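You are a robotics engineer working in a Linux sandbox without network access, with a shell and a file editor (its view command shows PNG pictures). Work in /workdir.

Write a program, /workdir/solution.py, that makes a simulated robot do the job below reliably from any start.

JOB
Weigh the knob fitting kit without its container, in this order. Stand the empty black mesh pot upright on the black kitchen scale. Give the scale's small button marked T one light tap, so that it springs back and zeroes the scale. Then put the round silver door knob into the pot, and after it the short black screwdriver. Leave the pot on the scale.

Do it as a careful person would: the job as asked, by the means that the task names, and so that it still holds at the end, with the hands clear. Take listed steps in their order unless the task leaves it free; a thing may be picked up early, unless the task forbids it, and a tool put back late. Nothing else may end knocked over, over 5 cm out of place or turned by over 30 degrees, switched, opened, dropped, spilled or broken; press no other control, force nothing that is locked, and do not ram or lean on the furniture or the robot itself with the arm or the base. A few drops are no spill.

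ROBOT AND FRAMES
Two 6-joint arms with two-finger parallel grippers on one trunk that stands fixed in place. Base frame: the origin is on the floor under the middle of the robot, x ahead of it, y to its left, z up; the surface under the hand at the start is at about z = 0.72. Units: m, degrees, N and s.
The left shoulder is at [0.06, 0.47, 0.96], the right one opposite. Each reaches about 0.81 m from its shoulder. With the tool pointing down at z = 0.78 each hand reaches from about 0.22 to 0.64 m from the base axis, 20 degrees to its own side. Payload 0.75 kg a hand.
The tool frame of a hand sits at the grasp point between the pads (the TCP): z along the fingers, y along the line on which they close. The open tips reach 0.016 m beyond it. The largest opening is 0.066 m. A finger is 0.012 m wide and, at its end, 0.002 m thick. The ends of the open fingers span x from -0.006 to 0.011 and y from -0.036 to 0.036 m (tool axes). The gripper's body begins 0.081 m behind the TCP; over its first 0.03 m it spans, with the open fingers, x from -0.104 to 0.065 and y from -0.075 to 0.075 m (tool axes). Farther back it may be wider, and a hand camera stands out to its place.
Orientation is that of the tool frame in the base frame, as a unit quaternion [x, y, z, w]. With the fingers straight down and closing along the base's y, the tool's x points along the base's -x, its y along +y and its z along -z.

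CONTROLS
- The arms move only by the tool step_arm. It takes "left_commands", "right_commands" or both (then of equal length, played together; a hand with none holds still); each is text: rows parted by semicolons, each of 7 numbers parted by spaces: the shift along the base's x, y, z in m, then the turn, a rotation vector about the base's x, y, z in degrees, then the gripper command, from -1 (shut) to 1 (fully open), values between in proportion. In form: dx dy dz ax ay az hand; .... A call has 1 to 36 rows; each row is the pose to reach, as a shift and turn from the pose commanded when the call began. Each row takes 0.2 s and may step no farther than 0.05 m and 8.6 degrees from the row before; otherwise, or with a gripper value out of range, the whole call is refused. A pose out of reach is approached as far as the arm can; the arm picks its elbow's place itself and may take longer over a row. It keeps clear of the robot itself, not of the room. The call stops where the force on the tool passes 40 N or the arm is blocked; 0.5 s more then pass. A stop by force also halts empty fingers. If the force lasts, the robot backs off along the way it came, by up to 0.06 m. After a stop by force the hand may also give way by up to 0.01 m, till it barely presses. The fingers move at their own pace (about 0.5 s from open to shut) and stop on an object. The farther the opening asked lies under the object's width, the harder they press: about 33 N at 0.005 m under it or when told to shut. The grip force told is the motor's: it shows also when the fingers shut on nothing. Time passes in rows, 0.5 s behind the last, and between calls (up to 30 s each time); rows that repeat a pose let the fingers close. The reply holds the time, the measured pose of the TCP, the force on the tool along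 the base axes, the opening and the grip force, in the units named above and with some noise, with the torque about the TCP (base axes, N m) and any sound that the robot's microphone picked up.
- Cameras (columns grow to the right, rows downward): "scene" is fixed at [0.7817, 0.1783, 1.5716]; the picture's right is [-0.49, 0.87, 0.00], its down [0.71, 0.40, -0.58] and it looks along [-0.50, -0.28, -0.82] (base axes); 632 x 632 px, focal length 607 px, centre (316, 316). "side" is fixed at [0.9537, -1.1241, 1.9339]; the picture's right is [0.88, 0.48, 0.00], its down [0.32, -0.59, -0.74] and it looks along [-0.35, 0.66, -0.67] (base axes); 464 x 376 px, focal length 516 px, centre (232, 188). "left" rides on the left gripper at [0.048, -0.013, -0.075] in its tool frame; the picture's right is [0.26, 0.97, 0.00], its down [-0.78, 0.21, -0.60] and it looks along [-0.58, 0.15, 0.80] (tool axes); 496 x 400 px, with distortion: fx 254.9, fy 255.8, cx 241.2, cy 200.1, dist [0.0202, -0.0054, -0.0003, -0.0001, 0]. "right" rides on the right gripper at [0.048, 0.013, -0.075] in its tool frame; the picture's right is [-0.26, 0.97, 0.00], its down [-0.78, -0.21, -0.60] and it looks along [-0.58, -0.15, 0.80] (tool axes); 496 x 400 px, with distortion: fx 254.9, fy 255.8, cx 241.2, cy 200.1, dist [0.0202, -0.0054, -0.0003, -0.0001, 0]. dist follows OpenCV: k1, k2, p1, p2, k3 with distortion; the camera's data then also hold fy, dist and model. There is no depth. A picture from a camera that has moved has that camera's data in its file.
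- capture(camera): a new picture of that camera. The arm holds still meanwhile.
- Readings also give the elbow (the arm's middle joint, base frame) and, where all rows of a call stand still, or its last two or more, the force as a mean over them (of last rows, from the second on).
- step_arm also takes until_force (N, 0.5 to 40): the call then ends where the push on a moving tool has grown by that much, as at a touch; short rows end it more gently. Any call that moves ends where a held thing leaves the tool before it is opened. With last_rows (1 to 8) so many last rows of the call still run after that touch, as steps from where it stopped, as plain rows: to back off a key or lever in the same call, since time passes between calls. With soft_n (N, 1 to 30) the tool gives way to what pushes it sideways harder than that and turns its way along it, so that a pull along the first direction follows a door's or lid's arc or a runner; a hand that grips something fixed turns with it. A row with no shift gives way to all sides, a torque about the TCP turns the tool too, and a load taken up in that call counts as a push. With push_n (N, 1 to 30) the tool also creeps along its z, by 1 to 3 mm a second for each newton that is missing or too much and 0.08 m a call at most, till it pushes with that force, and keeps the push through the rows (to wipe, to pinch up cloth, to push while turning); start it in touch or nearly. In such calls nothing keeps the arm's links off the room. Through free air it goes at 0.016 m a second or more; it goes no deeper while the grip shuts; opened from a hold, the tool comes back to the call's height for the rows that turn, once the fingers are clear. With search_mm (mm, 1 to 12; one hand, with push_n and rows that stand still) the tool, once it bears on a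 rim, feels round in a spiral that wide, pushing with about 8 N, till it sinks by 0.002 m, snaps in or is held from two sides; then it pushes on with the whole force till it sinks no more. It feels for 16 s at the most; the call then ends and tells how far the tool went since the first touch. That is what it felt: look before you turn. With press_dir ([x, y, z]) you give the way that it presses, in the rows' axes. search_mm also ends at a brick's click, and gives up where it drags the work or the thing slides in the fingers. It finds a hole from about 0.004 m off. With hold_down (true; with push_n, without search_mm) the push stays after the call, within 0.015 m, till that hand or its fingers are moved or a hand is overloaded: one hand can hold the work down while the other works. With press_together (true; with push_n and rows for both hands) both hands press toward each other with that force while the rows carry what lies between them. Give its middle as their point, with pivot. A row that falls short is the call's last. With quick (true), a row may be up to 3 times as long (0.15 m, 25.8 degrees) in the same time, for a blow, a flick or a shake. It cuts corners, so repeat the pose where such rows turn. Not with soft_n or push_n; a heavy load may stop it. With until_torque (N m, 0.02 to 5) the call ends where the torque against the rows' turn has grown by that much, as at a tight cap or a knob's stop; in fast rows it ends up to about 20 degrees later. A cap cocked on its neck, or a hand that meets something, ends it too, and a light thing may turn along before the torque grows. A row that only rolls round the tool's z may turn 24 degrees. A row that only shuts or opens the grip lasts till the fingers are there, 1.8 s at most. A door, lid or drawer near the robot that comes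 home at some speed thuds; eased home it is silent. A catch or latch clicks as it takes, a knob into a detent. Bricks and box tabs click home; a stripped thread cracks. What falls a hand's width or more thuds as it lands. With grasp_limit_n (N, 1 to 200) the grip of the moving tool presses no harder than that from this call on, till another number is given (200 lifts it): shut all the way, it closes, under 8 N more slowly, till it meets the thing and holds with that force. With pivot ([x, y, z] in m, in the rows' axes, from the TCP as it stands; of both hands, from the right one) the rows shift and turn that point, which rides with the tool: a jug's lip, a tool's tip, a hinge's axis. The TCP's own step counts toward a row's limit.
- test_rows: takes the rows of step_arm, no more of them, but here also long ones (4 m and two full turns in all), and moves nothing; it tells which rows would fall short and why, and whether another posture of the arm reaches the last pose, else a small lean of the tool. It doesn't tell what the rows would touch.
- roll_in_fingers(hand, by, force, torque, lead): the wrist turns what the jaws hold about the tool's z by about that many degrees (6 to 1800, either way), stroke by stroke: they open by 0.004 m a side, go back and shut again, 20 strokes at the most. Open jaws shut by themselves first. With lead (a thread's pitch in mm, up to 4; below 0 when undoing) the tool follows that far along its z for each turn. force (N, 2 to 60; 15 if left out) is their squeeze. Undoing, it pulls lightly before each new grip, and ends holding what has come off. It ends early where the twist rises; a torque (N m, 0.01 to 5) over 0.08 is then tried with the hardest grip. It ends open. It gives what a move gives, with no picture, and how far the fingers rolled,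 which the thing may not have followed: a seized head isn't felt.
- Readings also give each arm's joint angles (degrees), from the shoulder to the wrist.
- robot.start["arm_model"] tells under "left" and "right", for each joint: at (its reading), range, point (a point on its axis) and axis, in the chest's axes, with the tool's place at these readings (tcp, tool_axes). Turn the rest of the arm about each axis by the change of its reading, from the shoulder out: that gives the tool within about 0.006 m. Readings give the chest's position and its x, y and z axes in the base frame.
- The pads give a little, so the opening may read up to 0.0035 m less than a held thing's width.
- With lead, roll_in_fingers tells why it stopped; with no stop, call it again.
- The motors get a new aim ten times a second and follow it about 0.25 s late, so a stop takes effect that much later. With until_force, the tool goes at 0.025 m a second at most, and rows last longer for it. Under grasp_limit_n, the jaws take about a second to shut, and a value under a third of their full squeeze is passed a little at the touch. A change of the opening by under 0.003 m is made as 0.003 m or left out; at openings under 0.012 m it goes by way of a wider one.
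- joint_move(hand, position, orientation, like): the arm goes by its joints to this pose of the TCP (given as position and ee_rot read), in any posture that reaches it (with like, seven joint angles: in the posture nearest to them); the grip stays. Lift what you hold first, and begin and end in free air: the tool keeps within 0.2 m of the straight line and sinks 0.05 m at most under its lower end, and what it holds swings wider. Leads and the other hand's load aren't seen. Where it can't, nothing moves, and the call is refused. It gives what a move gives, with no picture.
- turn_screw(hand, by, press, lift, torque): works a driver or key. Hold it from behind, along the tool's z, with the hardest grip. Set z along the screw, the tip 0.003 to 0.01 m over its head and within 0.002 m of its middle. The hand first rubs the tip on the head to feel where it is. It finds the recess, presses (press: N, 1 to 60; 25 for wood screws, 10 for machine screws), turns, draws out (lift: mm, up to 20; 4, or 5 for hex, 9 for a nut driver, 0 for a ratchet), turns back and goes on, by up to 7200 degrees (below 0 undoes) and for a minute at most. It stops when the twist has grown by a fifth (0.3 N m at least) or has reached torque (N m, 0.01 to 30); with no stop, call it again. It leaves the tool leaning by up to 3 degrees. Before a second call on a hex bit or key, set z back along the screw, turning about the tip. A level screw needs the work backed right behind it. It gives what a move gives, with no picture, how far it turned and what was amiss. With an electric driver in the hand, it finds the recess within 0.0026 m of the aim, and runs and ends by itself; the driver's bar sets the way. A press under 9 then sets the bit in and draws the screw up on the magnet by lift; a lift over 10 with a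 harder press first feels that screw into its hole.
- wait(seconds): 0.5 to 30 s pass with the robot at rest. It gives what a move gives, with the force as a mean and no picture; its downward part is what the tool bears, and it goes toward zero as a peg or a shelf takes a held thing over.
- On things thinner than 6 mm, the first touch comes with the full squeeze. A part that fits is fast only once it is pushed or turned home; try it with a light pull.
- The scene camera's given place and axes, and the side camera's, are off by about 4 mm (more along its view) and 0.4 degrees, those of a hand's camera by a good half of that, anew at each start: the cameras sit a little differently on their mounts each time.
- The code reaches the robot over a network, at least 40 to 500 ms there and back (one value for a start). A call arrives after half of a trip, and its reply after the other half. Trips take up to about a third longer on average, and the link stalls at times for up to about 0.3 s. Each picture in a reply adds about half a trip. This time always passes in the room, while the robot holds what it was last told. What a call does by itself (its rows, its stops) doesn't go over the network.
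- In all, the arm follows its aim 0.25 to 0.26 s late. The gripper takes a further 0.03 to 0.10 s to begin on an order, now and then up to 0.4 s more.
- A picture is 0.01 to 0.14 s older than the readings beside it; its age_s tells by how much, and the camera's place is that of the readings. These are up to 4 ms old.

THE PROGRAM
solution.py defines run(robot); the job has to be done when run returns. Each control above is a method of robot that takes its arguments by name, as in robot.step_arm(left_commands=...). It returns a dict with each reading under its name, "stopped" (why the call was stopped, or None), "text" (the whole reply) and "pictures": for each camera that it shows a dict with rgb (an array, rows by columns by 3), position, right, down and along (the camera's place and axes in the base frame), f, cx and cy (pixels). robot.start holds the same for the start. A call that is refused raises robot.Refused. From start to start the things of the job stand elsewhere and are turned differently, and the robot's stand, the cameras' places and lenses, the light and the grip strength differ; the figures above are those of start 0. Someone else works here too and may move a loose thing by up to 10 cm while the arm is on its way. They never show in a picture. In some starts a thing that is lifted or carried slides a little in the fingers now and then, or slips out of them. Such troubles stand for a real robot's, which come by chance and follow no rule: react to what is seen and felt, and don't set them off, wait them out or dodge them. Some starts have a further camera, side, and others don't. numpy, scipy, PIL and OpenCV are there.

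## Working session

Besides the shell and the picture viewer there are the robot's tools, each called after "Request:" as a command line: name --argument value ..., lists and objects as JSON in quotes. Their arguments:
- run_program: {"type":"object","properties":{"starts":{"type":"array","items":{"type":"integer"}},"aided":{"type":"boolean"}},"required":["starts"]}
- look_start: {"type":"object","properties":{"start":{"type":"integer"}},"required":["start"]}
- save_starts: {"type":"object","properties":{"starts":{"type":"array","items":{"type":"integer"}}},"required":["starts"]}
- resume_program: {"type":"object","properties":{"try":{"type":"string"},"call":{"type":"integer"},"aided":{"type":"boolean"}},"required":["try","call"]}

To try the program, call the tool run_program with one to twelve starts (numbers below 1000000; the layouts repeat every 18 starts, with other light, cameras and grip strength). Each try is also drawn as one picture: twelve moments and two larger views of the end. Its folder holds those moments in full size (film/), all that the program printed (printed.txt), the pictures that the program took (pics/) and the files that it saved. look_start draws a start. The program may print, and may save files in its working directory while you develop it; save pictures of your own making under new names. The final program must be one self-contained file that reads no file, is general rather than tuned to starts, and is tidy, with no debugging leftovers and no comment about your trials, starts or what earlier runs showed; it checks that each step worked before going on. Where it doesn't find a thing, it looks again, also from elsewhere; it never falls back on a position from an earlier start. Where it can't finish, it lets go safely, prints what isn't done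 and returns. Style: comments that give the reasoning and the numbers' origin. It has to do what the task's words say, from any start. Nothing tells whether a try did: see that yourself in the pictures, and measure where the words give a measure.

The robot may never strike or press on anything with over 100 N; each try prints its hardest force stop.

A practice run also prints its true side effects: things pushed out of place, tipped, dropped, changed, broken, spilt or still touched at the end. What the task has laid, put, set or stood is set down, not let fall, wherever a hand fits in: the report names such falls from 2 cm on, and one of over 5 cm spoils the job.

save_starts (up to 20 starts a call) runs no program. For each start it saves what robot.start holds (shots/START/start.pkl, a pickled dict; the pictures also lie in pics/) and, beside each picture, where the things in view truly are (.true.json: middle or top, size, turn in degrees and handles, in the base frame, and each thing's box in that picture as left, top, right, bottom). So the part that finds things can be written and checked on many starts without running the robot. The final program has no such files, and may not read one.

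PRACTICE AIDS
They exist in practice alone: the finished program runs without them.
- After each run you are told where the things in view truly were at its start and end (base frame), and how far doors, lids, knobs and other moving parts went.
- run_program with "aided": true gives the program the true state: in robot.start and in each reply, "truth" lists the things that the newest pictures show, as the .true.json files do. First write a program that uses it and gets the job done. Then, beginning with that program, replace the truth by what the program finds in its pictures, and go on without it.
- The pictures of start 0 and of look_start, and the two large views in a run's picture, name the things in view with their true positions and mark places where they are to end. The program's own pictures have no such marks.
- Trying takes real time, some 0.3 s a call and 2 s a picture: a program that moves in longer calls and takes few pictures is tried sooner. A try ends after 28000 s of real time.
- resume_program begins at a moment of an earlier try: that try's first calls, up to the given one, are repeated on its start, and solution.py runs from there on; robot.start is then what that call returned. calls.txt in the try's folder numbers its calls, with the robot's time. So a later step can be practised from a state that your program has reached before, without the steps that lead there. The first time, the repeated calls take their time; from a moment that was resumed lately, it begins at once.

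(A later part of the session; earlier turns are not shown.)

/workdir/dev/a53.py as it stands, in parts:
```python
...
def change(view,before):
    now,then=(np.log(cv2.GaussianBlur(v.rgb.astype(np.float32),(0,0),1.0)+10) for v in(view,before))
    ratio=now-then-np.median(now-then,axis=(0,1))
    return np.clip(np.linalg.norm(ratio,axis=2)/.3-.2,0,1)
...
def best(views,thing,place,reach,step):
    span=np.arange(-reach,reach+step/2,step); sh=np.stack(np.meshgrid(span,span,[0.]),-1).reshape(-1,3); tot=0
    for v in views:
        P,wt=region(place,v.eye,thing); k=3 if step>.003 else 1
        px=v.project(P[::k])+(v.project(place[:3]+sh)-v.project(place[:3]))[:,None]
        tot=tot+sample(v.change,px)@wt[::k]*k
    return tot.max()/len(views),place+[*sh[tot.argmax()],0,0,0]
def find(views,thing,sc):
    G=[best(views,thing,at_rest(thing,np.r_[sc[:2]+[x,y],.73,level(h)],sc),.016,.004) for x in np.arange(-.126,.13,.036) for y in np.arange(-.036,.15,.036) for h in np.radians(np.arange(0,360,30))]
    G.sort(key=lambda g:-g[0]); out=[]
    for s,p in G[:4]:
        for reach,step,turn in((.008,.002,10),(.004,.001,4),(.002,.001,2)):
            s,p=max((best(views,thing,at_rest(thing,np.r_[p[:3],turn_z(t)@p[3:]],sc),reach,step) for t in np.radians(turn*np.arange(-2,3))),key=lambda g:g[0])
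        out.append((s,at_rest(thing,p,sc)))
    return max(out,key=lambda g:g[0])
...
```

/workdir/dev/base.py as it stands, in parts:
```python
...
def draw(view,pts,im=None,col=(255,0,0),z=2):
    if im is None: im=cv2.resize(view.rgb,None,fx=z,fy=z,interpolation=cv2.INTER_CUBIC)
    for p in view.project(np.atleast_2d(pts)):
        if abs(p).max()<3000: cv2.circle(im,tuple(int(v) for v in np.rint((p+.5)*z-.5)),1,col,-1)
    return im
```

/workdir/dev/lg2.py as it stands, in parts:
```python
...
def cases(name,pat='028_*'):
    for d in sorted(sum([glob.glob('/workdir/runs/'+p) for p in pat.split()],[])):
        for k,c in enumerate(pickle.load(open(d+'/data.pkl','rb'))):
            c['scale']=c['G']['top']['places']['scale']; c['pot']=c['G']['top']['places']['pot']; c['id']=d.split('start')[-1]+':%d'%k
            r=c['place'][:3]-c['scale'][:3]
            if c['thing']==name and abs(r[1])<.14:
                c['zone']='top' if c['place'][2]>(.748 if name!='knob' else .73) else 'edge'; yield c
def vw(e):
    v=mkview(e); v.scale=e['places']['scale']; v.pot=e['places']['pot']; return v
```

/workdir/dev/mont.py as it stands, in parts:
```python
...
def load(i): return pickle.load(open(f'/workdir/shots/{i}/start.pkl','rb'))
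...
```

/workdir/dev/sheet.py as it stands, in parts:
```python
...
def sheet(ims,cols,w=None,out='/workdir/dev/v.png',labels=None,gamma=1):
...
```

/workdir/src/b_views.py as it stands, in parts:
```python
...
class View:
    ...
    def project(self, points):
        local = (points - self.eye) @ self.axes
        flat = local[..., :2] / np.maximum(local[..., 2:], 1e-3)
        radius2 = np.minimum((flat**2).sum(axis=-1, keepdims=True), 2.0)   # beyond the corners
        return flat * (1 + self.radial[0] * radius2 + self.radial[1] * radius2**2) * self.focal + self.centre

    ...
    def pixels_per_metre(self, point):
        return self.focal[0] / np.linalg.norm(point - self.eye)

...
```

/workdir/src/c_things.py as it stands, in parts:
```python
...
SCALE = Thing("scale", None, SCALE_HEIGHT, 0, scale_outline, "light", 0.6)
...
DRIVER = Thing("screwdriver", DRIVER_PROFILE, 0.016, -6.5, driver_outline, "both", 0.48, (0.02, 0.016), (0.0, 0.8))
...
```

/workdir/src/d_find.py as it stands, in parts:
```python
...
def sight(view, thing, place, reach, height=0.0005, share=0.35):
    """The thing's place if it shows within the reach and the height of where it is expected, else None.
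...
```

```bash
cd /workdir && cat src/h_job.py; cat dev/tail.py
```

```text
# ---------------------------------------------------------------- the job

# Corners of the part of the bench that the arms can reach.
AREA = (0.22, -0.6), (0.72, 0.6)
# On the way, hand and load pass 3 cm over the highest thing, which is the pot on the scale.
CLEAR = BENCH + SCALE_HEIGHT + POT_HEIGHT + 0.03
# A hand waits to its own side, out of the other's way and out of the fixed cameras' view of
# the bench. It leans so that its camera shows the middle of the bench past the fingers.
PARK = {"left": (np.array([0.38, 0.37, 0.965]), hand_axes(*np.radians([-75, 45]))),
        "right": (np.array([0.38, -0.40, 0.965]), hand_axes(*np.radians([75, 40])))}
TRIES = 6


def best_places(views, thing, least, dropped_at=None):
    """The three likeliest places of a thing on the bench in these views."""
    searches = [(thing, *AREA)]
    if thing is KNOB and dropped_at is not None:
        # On its side it rolls in a circle 9 cm across, and is too plain to be told from other things elsewhere.
        searches.append((FALLEN_KNOB, dropped_at[:2] - 0.12, dropped_at[:2] + 0.12))
    sightings = [sighting for view in views for terms in searches for sighting in search(view, *terms)
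                 if sighting.score > least and (thing is SCALE or not over_scale(view.scale, sighting.place[:3]))]
    places = []
    for sighting in sorted(sightings, key=lambda sighting: -sighting.score):
        # The fixed cameras differ by up to 2 cm on where a thing is.
        if all(np.linalg.norm(sighting.place[:3] - place[:3]) > 0.025 for place in places):
            places.append(sighting.place)
    return places[:3]


def follow_thing(grasp, old, new):
    """The grasp, shifted and turned as the thing is from its old place to its new one."""
    turn = Rotation.from_rotvec(np.cross(old[3:], new[3:]) * UP).as_matrix()
    return grasp._replace(tips=new[:3] + turn @ (grasp.tips - old[:3]), axes=turn @ grasp.axes)


class Job:
    def __init__(self, robot):
        self.robot = robot
        self.arms = {side: Arm(robot, side) for side in SHOULDER}
        self.fixed_cameras = [name for name in robot.start["pictures"] if name not in SHOULDER]
        self.scale = None     # where the scale was last seen
        self.pot = None       # where the pot was last seen on it
        self.knob = None      # where the knob was last seen in that, from its foot
        self.display = None   # what the scale showed after the last step
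        self.checker = self.arms["right"]   # the arm that reads it
        self.alarm = None     # where the waiting hand last missed the pot or the scale
        self.gripped = {}     # where each thing was last gripped, and so may have fallen
        self.taps = 0

    # ------------------------------------------------------------ moving

    def free_arm(self, point):
        """The nearer of the arms that hold nothing."""
        return min((arm for arm in self.arms.values() if not arm.load),
                   key=lambda arm: np.linalg.norm(point[:3] - SHOULDER[arm.side]))

    def other(self, arm):
        return self.arms["left" if arm.side == "right" else "right"]

    def travel(self, arm, tips, axes, within=0.01):
        """Go up, over everything and down to a pose; the other arm makes way first."""
        self.park(self.other(arm))
        self.go_over(arm, tips, axes)
        arm.settle(within)

    def go_over(self, arm, tips, axes):
        points, floor = hand_points(arm.opening), CLEAR
        if arm.load:
            points = np.concatenate([points, solid_points(arm.load.thing, arm.load.held)])
            if arm.load.thing is POT:
                # The pot is carried low, so that it comes to no harm if it slips.
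                floor = BENCH + 0.045

        def raised(tips, axes):
            height = max(tips[2], floor - (points @ axes[2]).min())
            return pulled_in(arm.side, np.array([*tips[:2], height]), axes, SPARE), axes

        first, last = raised(*arm.goal), raised(tips, axes)
        arm.follow(arm.route(arm.goal, first) + [raised(*pose) for pose in arm.route(first, last)]
                   + arm.route(last, (tips, axes)))

    def park(self, arm):
        if arm.command is None:
            arm.regain(CLEAR + 0.07)
        if not np.array_equal(arm.goal[0], PARK[arm.side][0]):
            arm.opening = 0.0 if arm.load else MAX_OPENING
            self.go_over(arm, *PARK[arm.side])

    # ------------------------------------------------------------ looking

    def look(self, camera):
        picture, arm = self.robot.capture(camera=camera)["pictures"][camera], self.arms.get(camera)
        view = HandView(picture, camera, arm.width, arm.offsets, arm.mount) if arm else View(picture)
        view.scale = self.scale
        return view

    def view_of(self, arm, point, axes, distance):
        """Take an empty hand's camera to where it shows the point from that distance."""
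        arm.opening = MAX_OPENING
        self.travel(arm, camera_pose(arm.side, point, axes, distance), axes)
        return self.look(arm.side)

    def leads(self, thing):
        """Places where a thing may be: first what the fixed cameras show, then what the hands' do."""
        if thing is POT and self.pot is not None:
            yield self.pot
        for arm in self.arms.values():
            self.park(arm)
        gripped = self.gripped.get(thing)
        # Small things fill few pixels of the fixed cameras, so fainter signs are followed up too.
        yield from best_places([self.look(name) for name in self.fixed_cameras], thing, 0.65 * thing.proof, gripped)
        if gripped is not None:
            yield gripped
        for arm in self.arms.values():
            self.park(arm)
            yield from best_places([self.look(arm.side)], thing, thing.proof, gripped)
        # Between them, these views show every part of the bench past the fingers.
        for y, x in itertools.product((0.2, 0.01, 0.38, -0.2, -0.38), (0.45, 0.34)):
            point = np.array([x, y, BENCH])
            view = self.view_of(self.free_arm(point), point, hand_axes(0.0, -0.1), 0.36)
            yield from best_places([view], thing, thing.proof, gripped)

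    def calibrate(self):
        """Find the scale, and learn from its looks where each hand truly is for given readings."""
        for scale in self.leads(SCALE):
            matches = []
            for arm in self.arms.values():
                found = self.study_scale(arm, scale)
                if len(found) < 2:
                    break
                matches += found
            else:
                offsets, scale, misfit = fit_offsets(matches, scale, {side: arm.mount for side, arm in self.arms.items()})
                # A true fit leaves about 0.3 pixels.
                if misfit < 1.0:
                    for arm in self.arms.values():
                        arm.offsets = offsets[arm.side]
                    self.scale = scale
                    return
        raise Setback("the scale is nowhere to be seen")

    def study_scale(self, arm, scale):
        """Fit the camera's mount, and match the scale in two views with the wrist bent differently."""
        self.park(arm)
        arm.grip(MAX_OPENING)
        views, matches = [self.look(arm.side)], []
        heading = bearing(arm.side, scale[:3])
        distance = np.linalg.norm(scale[:2] - SHOULDER[arm.side][:2])
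        # How far short of the scale the fingertips are, their height over the bench, the lean and the turn.
        for back, height, lean, turn in ((0.11, 0.205, 0, 0), (0.15, 0.155, 25, 0),
                                         (0.10, 0.22, 10, 25), (0.10, 0.22, 10, -25)):
            axes = hand_axes(heading + np.radians(turn), np.radians(lean))
            tips = np.array([*scale[:2], BENCH + height]) - max(back, distance - 0.56) * level(heading)
            self.travel(arm, pulled_in(arm.side, tips, axes, SPARE), axes)
            views.append(self.look(arm.side))
            if len(views) > 2:
                arm.mount, support = fit_mount(views)
                matches = [match_scale(view.place(arm.offsets, arm.mount), scale) for view in views[1:]]
                matches = [match for match in matches if match and support > 0.5]
                if len(matches) >= 2:
                    break
        return matches

    def inspect(self):
        """Return what the scale shows; note where it stands, and where the pot stands on it, if it does."""
        arm, display = self.other(self.checker) if self.checker.load else self.checker, None
        for turn, lean in np.radians([(0, 10), (25, 20), (-25, 20)]):
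            middle = on_scale(self.scale, np.array([-0.035, 0.0, 0.035]))
            view = self.view_of(arm, middle, hand_axes(bearing(arm.side, middle) + turn, lean), 0.28)
            scale = sight(view, SCALE, self.scale, 0.01, height=0.003)
            if scale is None:
                scale = next(iter(best_places([view], SCALE, SCALE.proof)), None)
            if scale is None:
                continue
            self.scale = view.scale = scale
            self.pot = sight(view, POT, upright(scale[:3]), SCALE_HALF[0])
            self.knob = None if self.pot is None else knob_in_pot(view, self.pot)
            reading = read_display(view, scale)
            display = display if reading is None else reading
            if display is not None and self.pot is not None:
                break
        if display is None:
            raise Setback("the scale can't be read")
        return display

    def pot_on_pan(self):
        return self.pot is not None and (np.abs((self.pot[:3] - on_scale(self.scale, PAN)) @ scale_frame(self.scale))
                                         < PAN_HALF - POT_RADIUS + 0.003).all()

    def undisturbed(self, arm, within=0.012):
        """Whether the scale, and the pot if it is on it, are still in place: someone may move them at any time.

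        The working hand's camera is too near or hidden by its load, so the waiting hand looks.
        """
        place = self.scale if self.pot is None else self.pot
        # If it raised an alarm before and a close look found nothing moved, its view is of no use.
        if self.alarm is not None and np.linalg.norm(self.alarm - place) < 0.005:
            return True
        view, (tips, axes) = self.look(self.other(arm).side), arm.pose()
        view.hide_fingers(tcp_for(tips, axes), axes, arm.width)
        if arm.load:
            view.hide(solid_points(arm.load.thing, from_hand(arm.load.held, tips, axes)))
        # From this far the camera errs by up to 2 cm, but alike for the scale and the pot.
        view.scale = sight(view, SCALE, self.scale, 0.02)
        seen = view.scale is not None and np.linalg.norm(view.scale[:3] - self.scale[:3]) < 0.025
        if seen and self.pot is not None:
            expected = upright(self.pot[:3] + view.scale[:3] - self.scale[:3])
            pot = sight(view, POT, expected, 0.006, share=0.25)
            seen = pot is not None and np.linalg.norm(pot - expected) < within
        self.alarm = None if seen else place
        return seen

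    # ------------------------------------------------------------ taking

    def spot(self):
        """Where the pot is to stand: in the pan's middle, or as near it as the left arm can fill it well."""
        middle = on_scale(self.scale, PAN)
        toward = (SHOULDER["left"] - middle) * [1, 1, 0]
        return middle + np.clip(np.linalg.norm(toward) - 0.63, 0.0, 0.025) * unit(toward)

    def close_in(self, thing, place):
        """Follow a lead until the open hand hovers over the thing: (arm, grasp, place), or None."""
        for _ in range(5):
            arm = self.free_arm((place[:3] + self.spot()) / 2 if thing is POT else place)
            middle = place[:3] + (POT_HEIGHT / 2 * UP if thing is POT else 0)
            view = self.view_of(arm, middle, hand_axes(bearing(arm.side, middle), 0.1), 0.26)
            seen = sight(view, thing, place, 0.02, share=0.7)
            if seen is None:
                # It may have been moved; what shows at a picture's edge is first looked at squarely.
                place = next(iter(best_places([view], thing, thing.proof, self.gripped.get(thing))), None)
                if place is None:
                    return None
                continue
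            place = seen
            grasp = plan_pinch(arm.side, place, self.spot()) if thing is POT else plan_grasp(arm.side, thing, place, self.pot)
            arm.opening = grasp.opening
            self.travel(arm, grasp.tips + HOVER * UP, grasp.axes, 0.004)
            seen = sight(self.look(arm.side), thing, place, 0.01, height=0.003)
            if seen is not None:
                return arm, follow_thing(grasp, place, seen), seen
        return None

    def take(self, thing):
        """Find a thing and lift it, unless a hand holds it already; returns that arm."""
        for arm in self.arms.values():
            if arm.load and arm.load.thing is thing:
                return arm
        found = next(filter(None, (self.close_in(thing, place) for place in self.leads(thing))), None)
        if found is None:
            raise Setback(f"the {thing.name} is nowhere to be seen")
        arm, grasp, place = found
        arm.follow([(grasp.tips + HOVER * UP, grasp.axes)])
        if not arm.lower(grasp.tips):
            raise Setback(f"the fingers met something over the {thing.name}")
        arm.settle(0.0025)
        self.gripped[thing] = place
        arm.grip(0.0)
        # The pads give by up to 3.5 mm.
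        if not max(grasp.width - 0.006, 0.001) < arm.width < grasp.width + 0.005:
            arm.grip(grasp.opening)
            arm.lift(HOVER)
            raise Setback(f"the fingers missed the {thing.name}")
        arm.load = Load(thing, in_hand(place, grasp.tips, grasp.axes), grasp)
        arm.lift(0.02)
        arm.check_load()
        return arm

    # ------------------------------------------------------------ the steps and their checks

    def stand_pot(self):
        arm = self.take(POT)
        self.pot = None
        _, tips, axes = plan_stand(arm.side, arm.load.held, self.spot())
        self.travel(arm, tips + 0.03 * UP, axes, 0.004)
        if not self.undisturbed(arm):
            raise Setback("the scale has been moved")
        arm.check_load()
        # The goal lies 3 mm low, so that the pot touches down even if the hand ends high.
        arm.lower(tips - 0.003 * UP)
        arm.let_go(arm.load.grasp.opening)
        arm.lift(HOVER)

    def pot_stands(self):
        self.display = self.inspect()
        return self.pot_on_pan() and not shows_zero(self.display)

    def weigh(self):
        """What the scale shows with the pot on its pan. If that has been moved off it, it is stood back."""
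        display = self.inspect()
        if not self.pot_on_pan():
            self.stand_pot()
            self.alarm, display = None, self.inspect()
        if not self.pot_on_pan():
            raise Setback("the pot isn't on the scale's pan")
        return display

    def tap(self):
        """Give the button one short dip of the shut fingers."""
        button = on_scale(self.scale, BUTTON)
        arm = self.free_arm(button)
        # The other hand will fill the pot, so it is the one that has to know best where that stands.
        self.checker = self.other(arm)
        tips, axes = plan_tap(arm.side, button, self.pot)
        arm.opening = 0.0
        over = pulled_in(arm.side, tips + POT_HEIGHT * UP, axes)
        self.travel(arm, over, axes, 0.004)
        ready = arm.lower(tips + 0.009 * UP) and self.undisturbed(arm)
        if ready:
            arm.settle(0.0015)
            # The arm gives 1 mm for 2 N, so 3.5 mm beyond the button's travel are a push of about 7 N.
            depth = BUTTON_TRAVEL + 0.0035 + 0.001 * self.taps
            self.taps += 1
            arm.follow([(tips + height * UP, axes) for height in (0.005, 0.001, -depth / 2, -depth, -depth, 0.006, 0.02)])
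        arm.follow(arm.route(arm.goal, (over, axes)))
        if not ready:
            raise Setback("the pot has been moved")

    def zeroed(self):
        self.display = self.weigh()
        return shows_zero(self.display)

    def put_in(self, thing):
        arm = self.checker = self.take(thing)
        drop = plan_drop(arm.side, thing, arm.load.held, arm.width, self.pot, self.knob)
        if drop is None:
            raise Setback(f"the {thing.name} can't be got into the pot")
        _, tips, axes = drop
        # The load's lowest end enters through the middle of the rim, from 2 cm over it.
        load = solid_points(thing, from_hand(arm.load.held, tips, axes))
        lowest = load[load[:, 2] < load[:, 2].min() + 0.006]
        entry = tips + self.pot[:3] + (POT_HEIGHT + 0.02) * UP - [*lowest[:, :2].mean(axis=0), lowest[:, 2].min()]
        entry = pulled_in(arm.side, entry, axes)
        self.travel(arm, entry, axes, 0.004)
        if not self.undisturbed(arm):
            raise Setback("the pot has been moved")
        arm.check_load()
        # A touch more than 25 mm under the rim is on the pot's floor or on what lies there.
        # The fingers then hide the rim, so the pot's place shows less exactly.
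        inside = (arm.lower(tips) or arm.goal[0][2] < entry[2] - 0.045) and self.undisturbed(arm, 0.03)
        if inside:
            arm.let_go(arm.width + RELEASE)
        arm.follow(arm.route(arm.goal, (entry, axes)))
        if not inside:
            raise Setback(f"the {thing.name} didn't get into the pot")

    def weight_added(self):
        before, self.display = self.display, self.weigh()
        return not any(arm.load for arm in self.arms.values()) and not same_reading(before, self.display)

    def finish(self):
        """Put back what a hand still holds, and take both hands clear."""
        for arm in self.arms.values():
            if arm.load:
                grasp = arm.load.grasp
                self.travel(arm, grasp.tips + HOVER * UP, grasp.axes)
                arm.lower(grasp.tips)
                arm.let_go(grasp.opening)
                arm.lift(HOVER)
            self.park(arm)

    def attempt(self, act, check=None):
        """Act until the check holds; tells what kept it from holding, or None."""
        self.alarm = None
        for again in range(TRIES):
            try:
                for arm in self.arms.values():
                    if arm.command is None:
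                        arm.regain(CLEAR + 0.07)
                    if arm.width < 0.001:
                        arm.load = None
                # An act that was cut short may have done its work all the same.
                if again and check and check():
                    return None
                act()
                if check is None or check():
                    return None
                raise Setback("the scale doesn't show it")
            except (Setback, self.robot.Refused) as setback:
                trouble = str(setback)
        return trouble


def run(robot):
    job = Job(robot)
    steps = [("finding the scale", job.calibrate, None),
             ("standing the pot on the scale", job.stand_pot, job.pot_stands),
             ("zeroing the scale", job.tap, job.zeroed),
             ("putting the knob in", lambda: job.put_in(KNOB), job.weight_added),
             ("putting the screwdriver in", lambda: job.put_in(DRIVER), job.weight_added)]
    for number, (_, act, check) in enumerate(steps):
        trouble = job.attempt(act, check)
        if trouble:
            print(f"Not done: {', '.join(step[0] for step in steps[number:])} ({trouble}).")
            break
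    trouble = job.attempt(job.finish)
    if trouble:
        print(f"Not done: taking the hands clear ({trouble}).")


# ======== practice-only logger ========
import pickle as _pk, inspect as _in, time as _tm
np.set_printoptions(precision=1, suppress=True, linewidth=200)
_NAMES={'pot':'pen pot','knob':'spare door knob','screwdriver':'stubby screwdriver','scale':'kitchen scale'}
_run=run
FAULT=None
def run(robot):
    LOG=[]; out=open('o.txt','w'); st=dict(t=0,n=0,truth={t['name']:t for t in robot.start.get('truth',[])},job=None)
    def P(*a): print('%3d %5.1f'%(st['n'],st['t']),*a,file=out,flush=True)
    def who(): return '<'.join(f.function for f in _in.stack(0)[2:12] if f.function in Job.__dict__ and f.function not in('go_over','view_of','look','attempt'))
    class Proxy:
        start=robot.start; Refused=robot.Refused
        def __getattr__(s,name):
            def call(**k):
                st['n']+=1
                try: r=getattr(robot,name)(**k)
                except robot.Refused as e: P('REFUSED',name,e); raise
                st['t']=r.get('time_s',st['t'])
                if name=='capture':
                    for t in r.get('truth',[]): st['truth'][t['name']]=t
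                    c=k['camera']; j=st['job']; A=j.arms.get(c); pic=dict(r['pictures'][c])
                    LOG.append(dict(tag=who(),cam=c,pic=pic,truth=dict(st['truth']),n=st['n'],w=A and A.width,off=A and A.offsets,mount=A and A.mount,pose=A and A.pose(),
                        places=dict(scale=j.scale,pot=j.pot),load=A and A.load and (A.load.thing.name,A.load.held),
                        loads={s:(B.load.thing.name,B.load.held,B.pose()) for s,B in j.arms.items() if B.load}))
                    P('pic',len(LOG)-1,c,who())
                else:
                    if r.get('stopped'): P('STOPPED',who(),r['stopped'])
                    if r.get('heard'): P('SOUND',who(),r.get('heard'))
                return r
            return call
    def true_place(thing):
        t=st['truth'].get(_NAMES[thing.name])
        if not t: return None
        c=np.array(t['centre'])
        if thing is DRIVER: return np.r_[c-.022*level(np.radians(t['yaw'])),DRIVER.axis(np.radians(t['yaw']))]
        if thing is SCALE: return np.r_[c[:2],.738,level(np.radians(t['yaw']+90))]
        return np.r_[c-UP*t['size'][2]/2,UP]
    def err(thing,p):
        q=true_place(thing)
        if q is None or p is None: return None if p is None else (p[:3]*1e3).round()
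        d=st.get('d',0)
        return '%s a%.0f tilt%s'%((p[:3]-q[:3]-d)*1e3,np.degrees(np.arccos(min(1,p[3:]@q[3:]))),st['truth'][_NAMES[thing.name]].get('tilt'))
    g=globals()
    def wrap(name,fmt,owner=None):
        f=getattr(owner,name) if owner else g[name]
        def w(*a,**k):
            t0=_tm.process_time(); r=f(*a,**k); s=fmt(r,*a,**k)
            if s is not None: P('   ',name,s,'(%.1fs)'%(_tm.process_time()-t0) if _tm.process_time()-t0>.5 else '')
            return r
        setattr(owner,name,w) if owner else g.__setitem__(name,w)
    top=lambda: [f.function for f in _in.stack(0)[3:6]]
    RS=[]
    wrap('refine',lambda r,*a,**k: RS.append(r))
    def sg(r,v,th,*a,**k):
        b=max(RS[-2:],key=lambda s:s.score); return '%s%s s%.2f v%.2f %s [%s]'%('NONE ' if r is None else '',th.name,b.score,b.in_view,err(th,b.place),who().split('<')[0])
    wrap('sight',sg)
    wrap('search',lambda r,v,th,*a,**k: th.name+' '+' | '.join('s%.2f %s'%(s.score,err(th,s.place)) for s in r[:3]))
    wrap('fit_mount',lambda r,*a: '%s %.2f'%(r[0]*1e3,r[1]))
    wrap('match_scale',lambda r,*a: None if r else 'FAILED')
    wrap('fit_offsets',lambda r,*a: st.update(d=r[1][:3]-true_place(SCALE)[:3]) if true_place(SCALE) is not None else None)
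    wrap('fit_offsets',lambda r,*a: '%s %s %s misfit %.2f'%(np.degrees(r[0]['left']),np.degrees(r[0]['right']),st.get('d',0)*1e3,r[2]))
    wrap('shows_zero',lambda r,d: '%s width %.1f'%(r,np.ptp(np.flatnonzero(d.max(axis=0)>.5))*.5))
    wrap('knob_in_pot',lambda r,*a: 'none' if r is None else str(r*1e3))
    wrap('same_reading',lambda r,*a: r)
    lean=lambda ax: np.degrees(np.arccos(-ax[2,2]))
    wrap('plan_drop',lambda r,side,th,held,w,pot,k=None: None if 'plan_grasp' in top() or not r else 'tip-knob %s lean %.0f fall %.0f'%(None if k is None else (1e3*(min(solid_points(th,from_hand(held,*r[1:])),key=lambda p:p[2])-pot[:3]-k)[:2]),lean(r[2]),1e3*(solid_points(th,from_hand(held,*r[1:]))[:,2].min()-pot[2]-POT_FLOOR)))
    for n in('plan_grasp','plan_pinch'): wrap(n,lambda r,*a: 'lean %.0f width %.1f'%(lean(r.axes),r.width*1e3))
    wrap('lower',lambda r,*a: None if r else 'STALL',Arm)
    wrap('follow',lambda r,A,poses,**k: '%s %d rows miss %s w%.1f %s'%(A.side[0],len(poses),A.miss()*1e3,A.width*1e3,who().split('<')[0]),Arm)
    wrap('grip',lambda r,A,o,**k: '%.1f -> %.1f miss %s'%(o*1e3,A.width*1e3,A.miss()*1e3),Arm)
    JL=[]; c0=Arm.commands_for; f0=Arm.follow
    def cf(A,poses):
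        r=c0(A,poses); A._wanted=r[1]; return r
    def ff(A,poses,**k):
        q0=A.joints.copy(); cq0=inverse(A.side,*A.command); lag=A.sag.copy(); f0(A,poses,**k); j=st['job']
        JL.append(dict(side=A.side,q0=q0,c0=cq0,q=A.joints.copy(),c=inverse(A.side,*A.command),wanted=A._wanted,sag=lag,rows=len(poses),miss=A.miss(),load=A.load and A.load.thing.name,who=who(),n=st['n']))
    Arm.commands_for=cf; Arm.follow=ff
    i0=Job.__init__
    def init(s,r): st['job']=s; i0(s,r)
    Job.__init__=init
    if FAULT:
        t0=Job.travel; rng=np.random.default_rng(int(abs(robot.start['left_position'][0])*1e6)); left=dict(FAULT)
        def tr(j,A,tips,axes,*a,**k):
            f=A.load and left.pop(A.load.thing.name,None)
            if f:
                h,part,lean=(rng.uniform(*x) for x in f); p,ax=A.goal
                p=p+h*UP; A.follow(A.route(A.goal,(pulled_in(A.side,p,ax),ax)))
                p=p+part*(tips-p)*[1,1,0]; ax=ax@turn_y(-np.radians(lean)); A.follow(A.route(A.goal,(pulled_in(A.side,p,ax),ax)))
                P('FAULT',A.load.thing.name,h,part,lean); A.grip(A.width+.012); A.grip(0.0); A.check_load()
            return t0(j,A,tips,axes,*a,**k)
        Job.travel=tr
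    s0=Setback.__init__
    Setback.__init__=lambda s,m: (P('SETBACK',m),s0(s,m))[1]
    try: _run(Proxy())
    finally: _pk.dump(LOG,open('log.pkl','wb')); _pk.dump(JL,open('joints.pkl','wb'))
```

```bash
cd /workdir && cat dev/base.py dev/lg2.py dev/a52.py dev/a53.py dev/ed.py; cat dev/e20.py; ls runs | tail -30
```

```text
import sys,pickle,time; sys.path.insert(0,'/workdir/dev')
import glob
for _f in sorted(glob.glob('/workdir/src/[a-z]_*.py')): exec(compile(open(_f).read(),_f,'exec'))
from sheet import sheet
np.set_printoptions(precision=2, suppress=True, linewidth=170)
def draw(view,pts,im=None,col=(255,0,0),z=2):
    if im is None: im=cv2.resize(view.rgb,None,fx=z,fy=z,interpolation=cv2.INTER_CUBIC)
    for p in view.project(np.atleast_2d(pts)):
        if abs(p).max()<3000: cv2.circle(im,tuple(int(v) for v in np.rint((p+.5)*z-.5)),1,col,-1)
    return im
exec(open('/workdir/dev/lg.py').read())
def cases(name,pat='028_*'):
    for d in sorted(sum([glob.glob('/workdir/runs/'+p) for p in pat.split()],[])):
        for k,c in enumerate(pickle.load(open(d+'/data.pkl','rb'))):
            c['scale']=c['G']['top']['places']['scale']; c['pot']=c['G']['top']['places']['pot']; c['id']=d.split('start')[-1]+':%d'%k
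            r=c['place'][:3]-c['scale'][:3]
            if c['thing']==name and abs(r[1])<.14:
                c['zone']='top' if c['place'][2]>(.748 if name!='knob' else .73) else 'edge'; yield c
def vw(e):
    v=mkview(e); v.scale=e['places']['scale']; v.pot=e['places']['pot']; return v
exec(open('/workdir/dev/lg2.py').read())
ims=[];lab=[]
for run in sorted(glob.glob('runs/028_*')):
    D=pickle.load(open(run+'/data.pkl','rb')); S=[c for c in D if c['thing']=='screwdriver']
    for k in (1,3):
      c=S[k]; ref=S[0]
      for cam in('scene','side','left','right'):
        if cam not in c['G']: ims.append(np.zeros((200,200,3),np.uint8)); lab.append(''); continue
        v=vw(c['G'][cam]); r=vw(ref['G'][cam]); p=c['place']
        a=np.log(cv2.GaussianBlur(v.rgb.astype(np.float32),(0,0),1.2)+10); b=np.log(cv2.GaussianBlur(r.rgb.astype(np.float32),(0,0),1.2)+10)
        d=np.clip(128+300*(a-b-np.median(a-b,axis=(0,1))),0,255).astype(np.uint8)
        s=int(.26*v.pixels_per_metre(p[:3])); ims.append(cv2.getRectSubPix(d,(s,s),tuple(map(float,v.project(p[:3]))))); lab.append(run[-4:]+cam)
sheet(ims,8,190,labels=lab)
exec(open('/workdir/dev/lg2.py').read())
from multiprocessing import Pool
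def change(view,before):
    now,then=(np.log(cv2.GaussianBlur(v.rgb.astype(np.float32),(0,0),1.0)+10) for v in(view,before))
    ratio=now-then-np.median(now-then,axis=(0,1))
    return np.clip(np.linalg.norm(ratio,axis=2)/.3-.2,0,1)
def region(place,eye,thing):
    """points on a plane facing the eye, weights"""
    ray=unit(place[:3]-eye); u=unit(np.cross(ray,place[3:])); w=np.cross(u,ray)
    rings=(solid_points(thing,place)-place[:3]).reshape(24,12,3)@np.c_[u,w]
    cell=.002; N=48; mask=np.zeros((2*N,2*N),np.uint8)
    for a,b in zip(rings,rings[1:]): cv2.fillConvexPoly(mask,cv2.convexHull(np.rint((np.r_[a,b]/cell+N)*16).astype(np.int32)),1,shift=4)
    near=cv2.dilate(mask,np.ones((7,7)))>0; j,i=np.nonzero(near)
    wt=np.where(mask[j,i]>0,1/mask.sum(),-1/(near.sum()-mask.sum()))
    return place[:3]+cell*((i-N)[:,None]*u+(j-N)[:,None]*w),wt
def best(views,thing,place,reach,step):
    span=np.arange(-reach,reach+step/2,step); sh=np.stack(np.meshgrid(span,span,[0.]),-1).reshape(-1,3); tot=0
    for v in views:
        P,wt=region(place,v.eye,thing); k=3 if step>.003 else 1
        px=v.project(P[::k])+(v.project(place[:3]+sh)-v.project(place[:3]))[:,None]
        tot=tot+sample(v.change,px)@wt[::k]*k
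    return tot.max()/len(views),place+[*sh[tot.argmax()],0,0,0]
def find(views,thing,sc):
    G=[best(views,thing,at_rest(thing,np.r_[sc[:2]+[x,y],.73,level(h)],sc),.016,.004) for x in np.arange(-.126,.13,.036) for y in np.arange(-.036,.15,.036) for h in np.radians(np.arange(0,360,30))]
    G.sort(key=lambda g:-g[0]); out=[]
    for s,p in G[:4]:
        for reach,step,turn in((.008,.002,10),(.004,.001,4),(.002,.001,2)):
            s,p=max((best(views,thing,at_rest(thing,np.r_[p[:3],turn_z(t)@p[3:]],sc),reach,step) for t in np.radians(turn*np.arange(-2,3))),key=lambda g:g[0])
        out.append((s,at_rest(thing,p,sc)))
    return max(out,key=lambda g:g[0])
def one(a):
    c,ref=a; V={}; sc=c['scale']; p=c['place']
    for cam in('scene','side'):
        if cam in c['G']:
            v=vw(c['G'][cam]); r=vw(ref['G'][cam]); seen=sight(r,SCALE,sc,.02)
            if seen is None: continue
            v.eye=v.eye+sc[:3]-seen[:3]; v.change=change(v,r); v.hide(solid_points(DRIVER,ref['place'])); v.change*=1-v.hidden; V[cam]=v
    s='%8s %4s '%(c['id'],c['zone']); t=time.time()
    for k in(['scene'],['side'],['scene','side']):
        if all(x in V for x in k):
            sco,q=find([V[x] for x in k],DRIVER,sc); d=(q-p)[:3]*1e3
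            s+='| %.2f al%4.0f ac%4.0f z%3.0f a%4.0f '%(sco,d@level(np.arctan2(p[4],p[3])),d@level(np.arctan2(p[4],p[3])+np.pi/2),d[2],np.degrees(np.angle(complex(*q[3:5])/complex(*p[3:5]))))
    return s+' %.0fs'%(time.time()-t)
C=list(cases('screwdriver')); refs={}
for run in glob.glob('runs/028_*'): refs[run.split('start')[-1]]=[c for c in pickle.load(open(run+'/data.pkl','rb')) if c['thing']=='screwdriver'][0]
for s in Pool(2).map(one,[(c,refs[c['id'].split(':')[0]]) for c in C if not c['id'].startswith('1000')]): print(s)
import re
def sub(f,a,b):
    f='/workdir/'+f; s=open(f).read(); assert s.count(a)==1,(f,s.count(a),a); open(f,'w').write(s.replace(a,b))
def fn(f,name,new):
    """replace a def (function or method) by name"""
    f='/workdir/'+f; s=open(f).read()
    m=re.search(r'^( *)def %s\(.*?(?=\n+(?:\1|) {0,0}\S(?<=\n\1\S)|\n+\S|\Z)'%name,s,re.S|re.M) if False else None
    L=s.split('\n'); i=next(k for k,l in enumerate(L) if re.match(r' *def %s\('%name,l)); ind=len(L[i])-len(L[i].lstrip())
    j=i+1
    while j<len(L) and (not L[j].strip() or len(L[j])-len(L[j].lstrip())>ind): j+=1
    while not L[j-1].strip(): j-=1
    if new is None:
        while j<len(L) and not L[j].strip(): j+=1
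        L[i:j]=[]
    else: L[i:j]=new.strip('\n').split('\n')
    open(f,'w').write('\n'.join(L))

def _collect(robot):
    job=Job(robot); T={t['name']:t for t in robot.start['truth']}; D=[]
    def look(c):
        r=robot.capture(camera=c); T.update({t['name']:t for t in r['truth']}); A=job.arms.get(c)
        return dict(cam=c,pic=dict(r['pictures'][c]),w=A and A.width,off=A and A.offsets,mount=A and A.mount,places=dict(scale=job.scale,pot=job.pot))
    job.calibrate(); look('right'); job.attempt(job.stand_pot,job.pot_stands)
    rng=np.random.default_rng(int(abs(robot.start['left_position'][0])*1e6))
    d=job.scale[:3]-np.r_[T['kitchen scale pan']['top'][:2],.738]+[.018,0,0]
    def where(th):
        if th is KNOB:
            t=T['spare door knob']; return None if t['tilt']>10 else at_rest(KNOB,upright(np.array(t['centre'])+d),job.scale)
        t=T['stubby screwdriver']; a=level(np.radians(t['yaw'])); return at_rest(DRIVER,np.r_[np.array(t['handles'][0])+d+.004*a,a],job.scale)
    A=job.arms['left']
    for th,n in ((KNOB,NK),(DRIVER,ND)):
      for k in range(n+1):
       try:
        for a in job.arms.values():
            if a.width<.001: a.load=None
            job.park(a)
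        G={c:look(c) for c in job.fixed_cameras+['left','right']}; p=where(th)
        if p is None: break
        view=job.view_of(A,p[:3],hand_axes(bearing('left',p[:3]),.1),.26); obs=surroundings(view,job.pot); G['top']=look('left'); p=where(th)
        D.append(dict(thing=th.name,place=p,d=d,T=dict(T),G=G))
        g=plan_grasp('left',th,p,job.scale,job.pot,obs)
        A.opening=g.opening; job.travel(A,g.tips+HOVER*UP,g.axes,.004); G['hover']=look('left')
        if np.linalg.norm(where(th)[:3]-p[:3])>.004: del G['hover']; continue
        if k==n and th is DRIVER: break
        ok=A.lower(g.tips); A.settle(.0025); A.grip(0.)
        if A.width<.002 or not ok: print('bad',k,((p[:3]-job.scale[:3])*1e3).round(),ok,g.width,A.width); A.grip(g.opening); A.lift(HOVER); continue
        A.load=Load(th,in_hand(p,g.tips,g.axes),g); A.lift(.02)
        for _ in range(3000):
            zone=[((-.07,.0),(.05,.075)),((-.1,.085),(.07,.135))][k%2] if k<n else ((-.1,.36),(-.05,.42))
            R=turn_z(rng.uniform(0,7)); q=at_rest(th,np.r_[job.scale[:2]+rng.uniform(*zone),.73,R@p[3:]],job.scale)
            S=solid_points(th,q)
            if gap(S,obs[0])<.002 or (S[:,2]-ground(job.scale,S)).min()<-.002 or np.linalg.norm(S-on_scale(job.scale,BUTTON),axis=1).min()<.025: continue
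            if th is DRIVER and q[5]<-.2: continue
            ax=Rotation.from_rotvec(rng.uniform(-.6,.6)*(th is DRIVER)*q[3:]).as_matrix()@R@g.axes; tips=q[:3]-ax@A.load.held[:3]; S=solid_points(th,from_hand(A.load.held,tips,ax)); tips[2]+=(.006 if th is DRIVER else 0)-(S[:,2]-ground(job.scale,S)).min()
            if ax[2,2]>-.8 or min(ease('left',tips,ax),ease('left',tips+HOVER*UP,ax),room(g.opening,obs)(tips,ax))<.05: continue
            try: plan_grasp('left',th,q,job.scale,job.pot,obs); break
            except Setback: pass
        else: print('no place'); tips,ax=g.tips,g.axes
        job.travel(A,tips+HOVER*UP,ax,.004); A.lower(tips); A.let_go(A.width+.008); A.lift(HOVER)
       except Setback as s: print(s)
    _pk.dump(D,open('data.pkl','wb'))
_run=_collect
NK,ND=2,8
023_start4
023_start6
023_start9
024_start10
024_start2
024_start3
024_start5
024_start7
024_start8
025_start36
025_start37
025_start38
025_start39
025_start40
025_start41
026_start37
027_start1000
027_start1005
027_start1010
027_start1012
027_start1027
027_start1033
027_start26
027_start38
028_start1000
028_start1005
028_start1010
028_start1012
028_start1027
028_start38
```

```bash
cd /workdir && cat dev/lg.py && sed -e '/^for s in Pool/d' dev/a53.py > dev/a53lib.py && cat > dev/a54.py <<'E'
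exec(open('/workdir/dev/a53lib.py').read())
ims=[];lab=[]
for c in [c for c in C if not c['id'].startswith('1000')][::3][:12]:
    ref=refs[c['id'].split(':')[0]]; sc=c['scale']; p=c['place']
    v=vw(c['G']['scene']); r=vw(ref['G']['scene']); seen=sight(r,SCALE,sc,.02)
    v.eye=v.eye+sc[:3]-seen[:3]; v.change=change(v,r)
    s,q=find([v],DRIVER,sc); z=4
    base=cv2.resize(np.dstack([v.change*255]*3).astype(np.uint8),None,fx=z,fy=z,interpolation=cv2.INTER_CUBIC)
    im=draw(v,p[:3]+np.linspace(-.026,.067,14)[:,None]*p[3:],base,(0,255,0),z); im=draw(v,q[:3]+np.linspace(-.026,.067,14)[:,None]*q[3:],im,(255,0,0),z)
    ctr=tuple(map(float,v.project(p[:3])*z)); n=int(.2*v.pixels_per_metre(p[:3]))*z
    ims+= [cv2.getRectSubPix(im,(n,n),ctr),cv2.getRectSubPix(cv2.resize(v.rgb,None,fx=z,fy=z,interpolation=cv2.INTER_CUBIC),(n,n),ctr)]; lab+=['%s %.2f true %.2f'%(c['id'],s,best([v],DRIVER,p,.004,.001)[0]),'']
sheet(ims,6,250,labels=lab)
E
OMP_NUM_THREADS=1 python3 dev/a54.py && echo ok
```

```text
exec(open('/workdir/dev/base.py').read())
N={'pot':'pen pot','knob':'spare door knob','screwdriver':'stubby screwdriver','scale':'kitchen scale'}
def mkview(e): return HandView(e['pic'],e['cam'],e['w'],e['off'],e['mount']) if e['cam'] in SHOULDER else View(e['pic'])
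def shift(e): return e['places']['scale'][:3]-np.r_[e['truth']['kitchen scale']['centre'][:2],.738]
def tplace(e,th):
    t=e['truth'][N[th.name]]; c=np.array(t['centre'])+(shift(e) if e['cam'] in SHOULDER else 0)
    if th.name=='screwdriver': a=level(np.radians(t['yaw'])); return np.r_[c-.022*a,DRIVER.axis(np.radians(t['yaw']))]
    if th.name=='scale': return np.r_[c[:2],.738,level(np.radians(t['yaw']+90))]
    return np.r_[c-UP*t['size'][2]/2,UP]
def entries(pat,cond):
    for d in sorted(sum([glob.glob('/workdir/runs/'+p) for p in pat.split()],[])):
        try: L=pickle.load(open(d+'/log.pkl','rb'))
        except Exception: continue
        for i,e in enumerate(L):
            if cond(e): e['id']=d.split('/')[-1].replace('_start','s')+':%d'%i; yield e
def crop(v,p,size,im=None,z=2):
    im=draw(v,np.zeros((0,3)),z=z) if im is None else im
    return cv2.getRectSubPix(im,(size,size),tuple(map(float,v.project(p)*z)))
ok
```

View /workdir/dev/v.png

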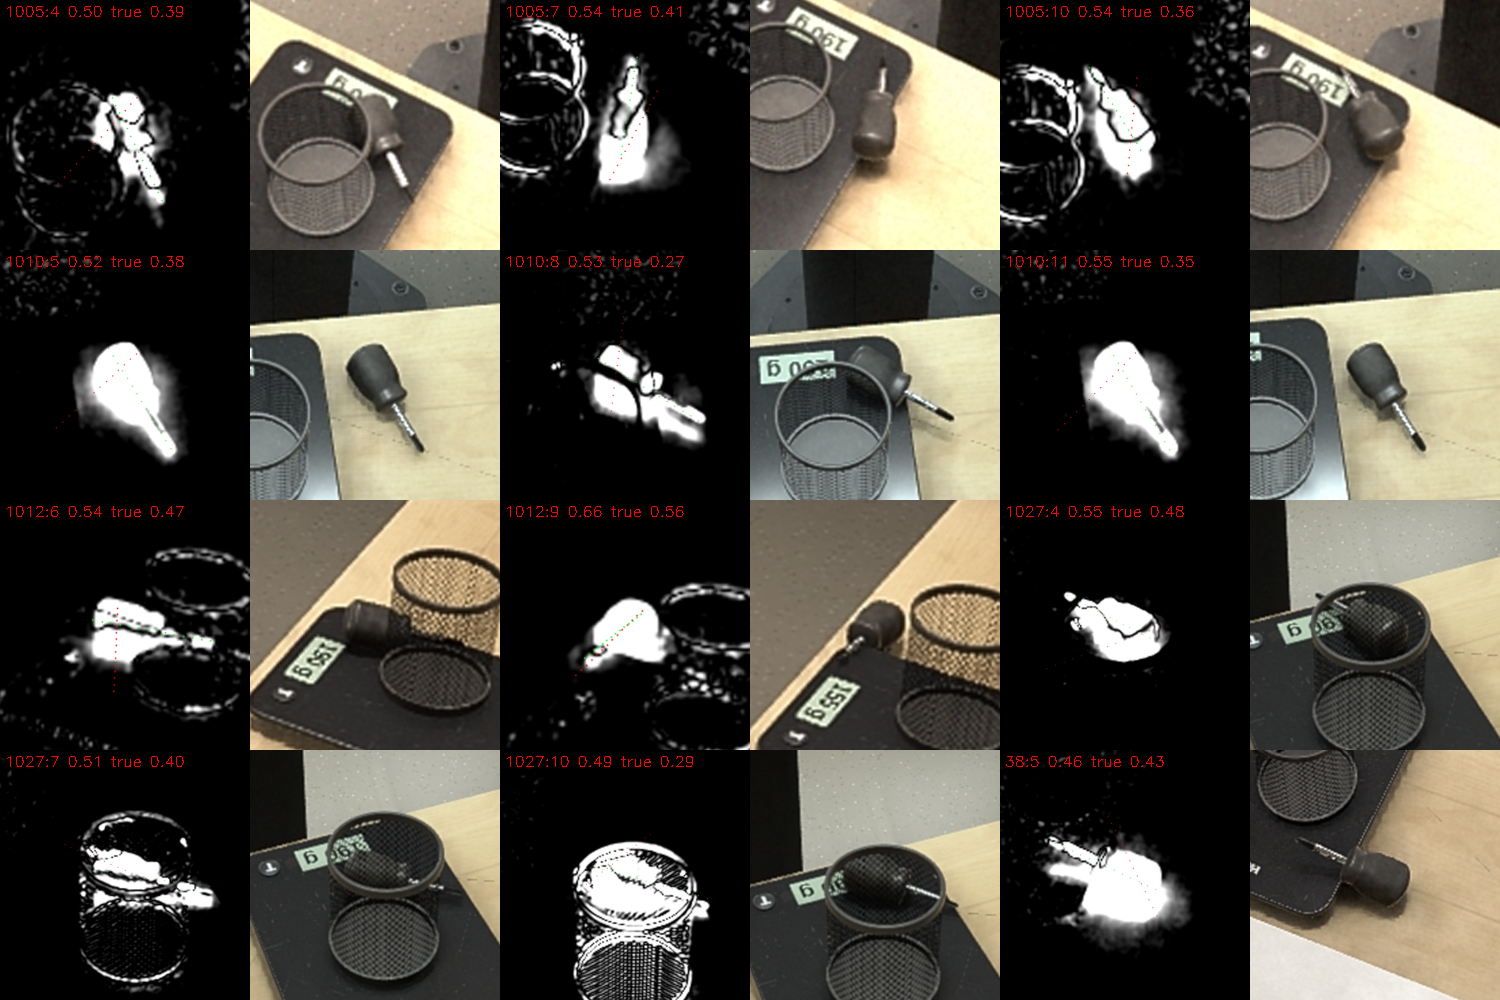

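```bash
cd /workdir && cat > dev/a55.py <<'E'
exec(open('/workdir/dev/lg2.py').read())
C=[c for c in cases('screwdriver') if not c['id'].startswith('1000')]; refs={}
for run in glob.glob('runs/028_*'): refs[run.split('start')[-1]]=[c for c in pickle.load(open(run+'/data.pkl','rb')) if c['thing']=='screwdriver'][0]
print(len(C),[ (c['id'],c['zone'],int(1e3*np.linalg.norm(c['pot'][:2]-refs[c['id'].split(':')[0]]['G']['top']['places']['pot'][:2]))) for c in C][::3])
ims=[];lab=[]
for c in C[::2][:24]:
    p=c['place']; v=vw(c['G']['top']); n=int(.17*v.pixels_per_metre(p[:3]))
    im=cv2.getRectSubPix(v.rgb,(n,n),tuple(map(float,v.project(p[:3]+.015*p[3:])))); ims.append((np.sqrt(im/255.)*255).astype(np.uint8)); lab.append(c['id'])
sheet(ims,6,250,labels=lab)
E
OMP_NUM_THREADS=1 python3 dev/a55.py && echo ok
```

```text
40 [('1005:4', 'top', 0), ('1005:7', 'top', 0), ('1005:10', 'top', 0), ('1010:5', 'edge', 0), ('1010:8', 'top', 0), ('1010:11', 'edge', 0), ('1012:6', 'top', 0), ('1012:9', 'edge', 0), ('1027:4', 'top', 0), ('1027:7', 'top', 0), ('1027:10', 'top', 0), ('38:5', 'edge', 0), ('38:8', 'top', 0), ('38:11', 'edge', 0)]
ok
```

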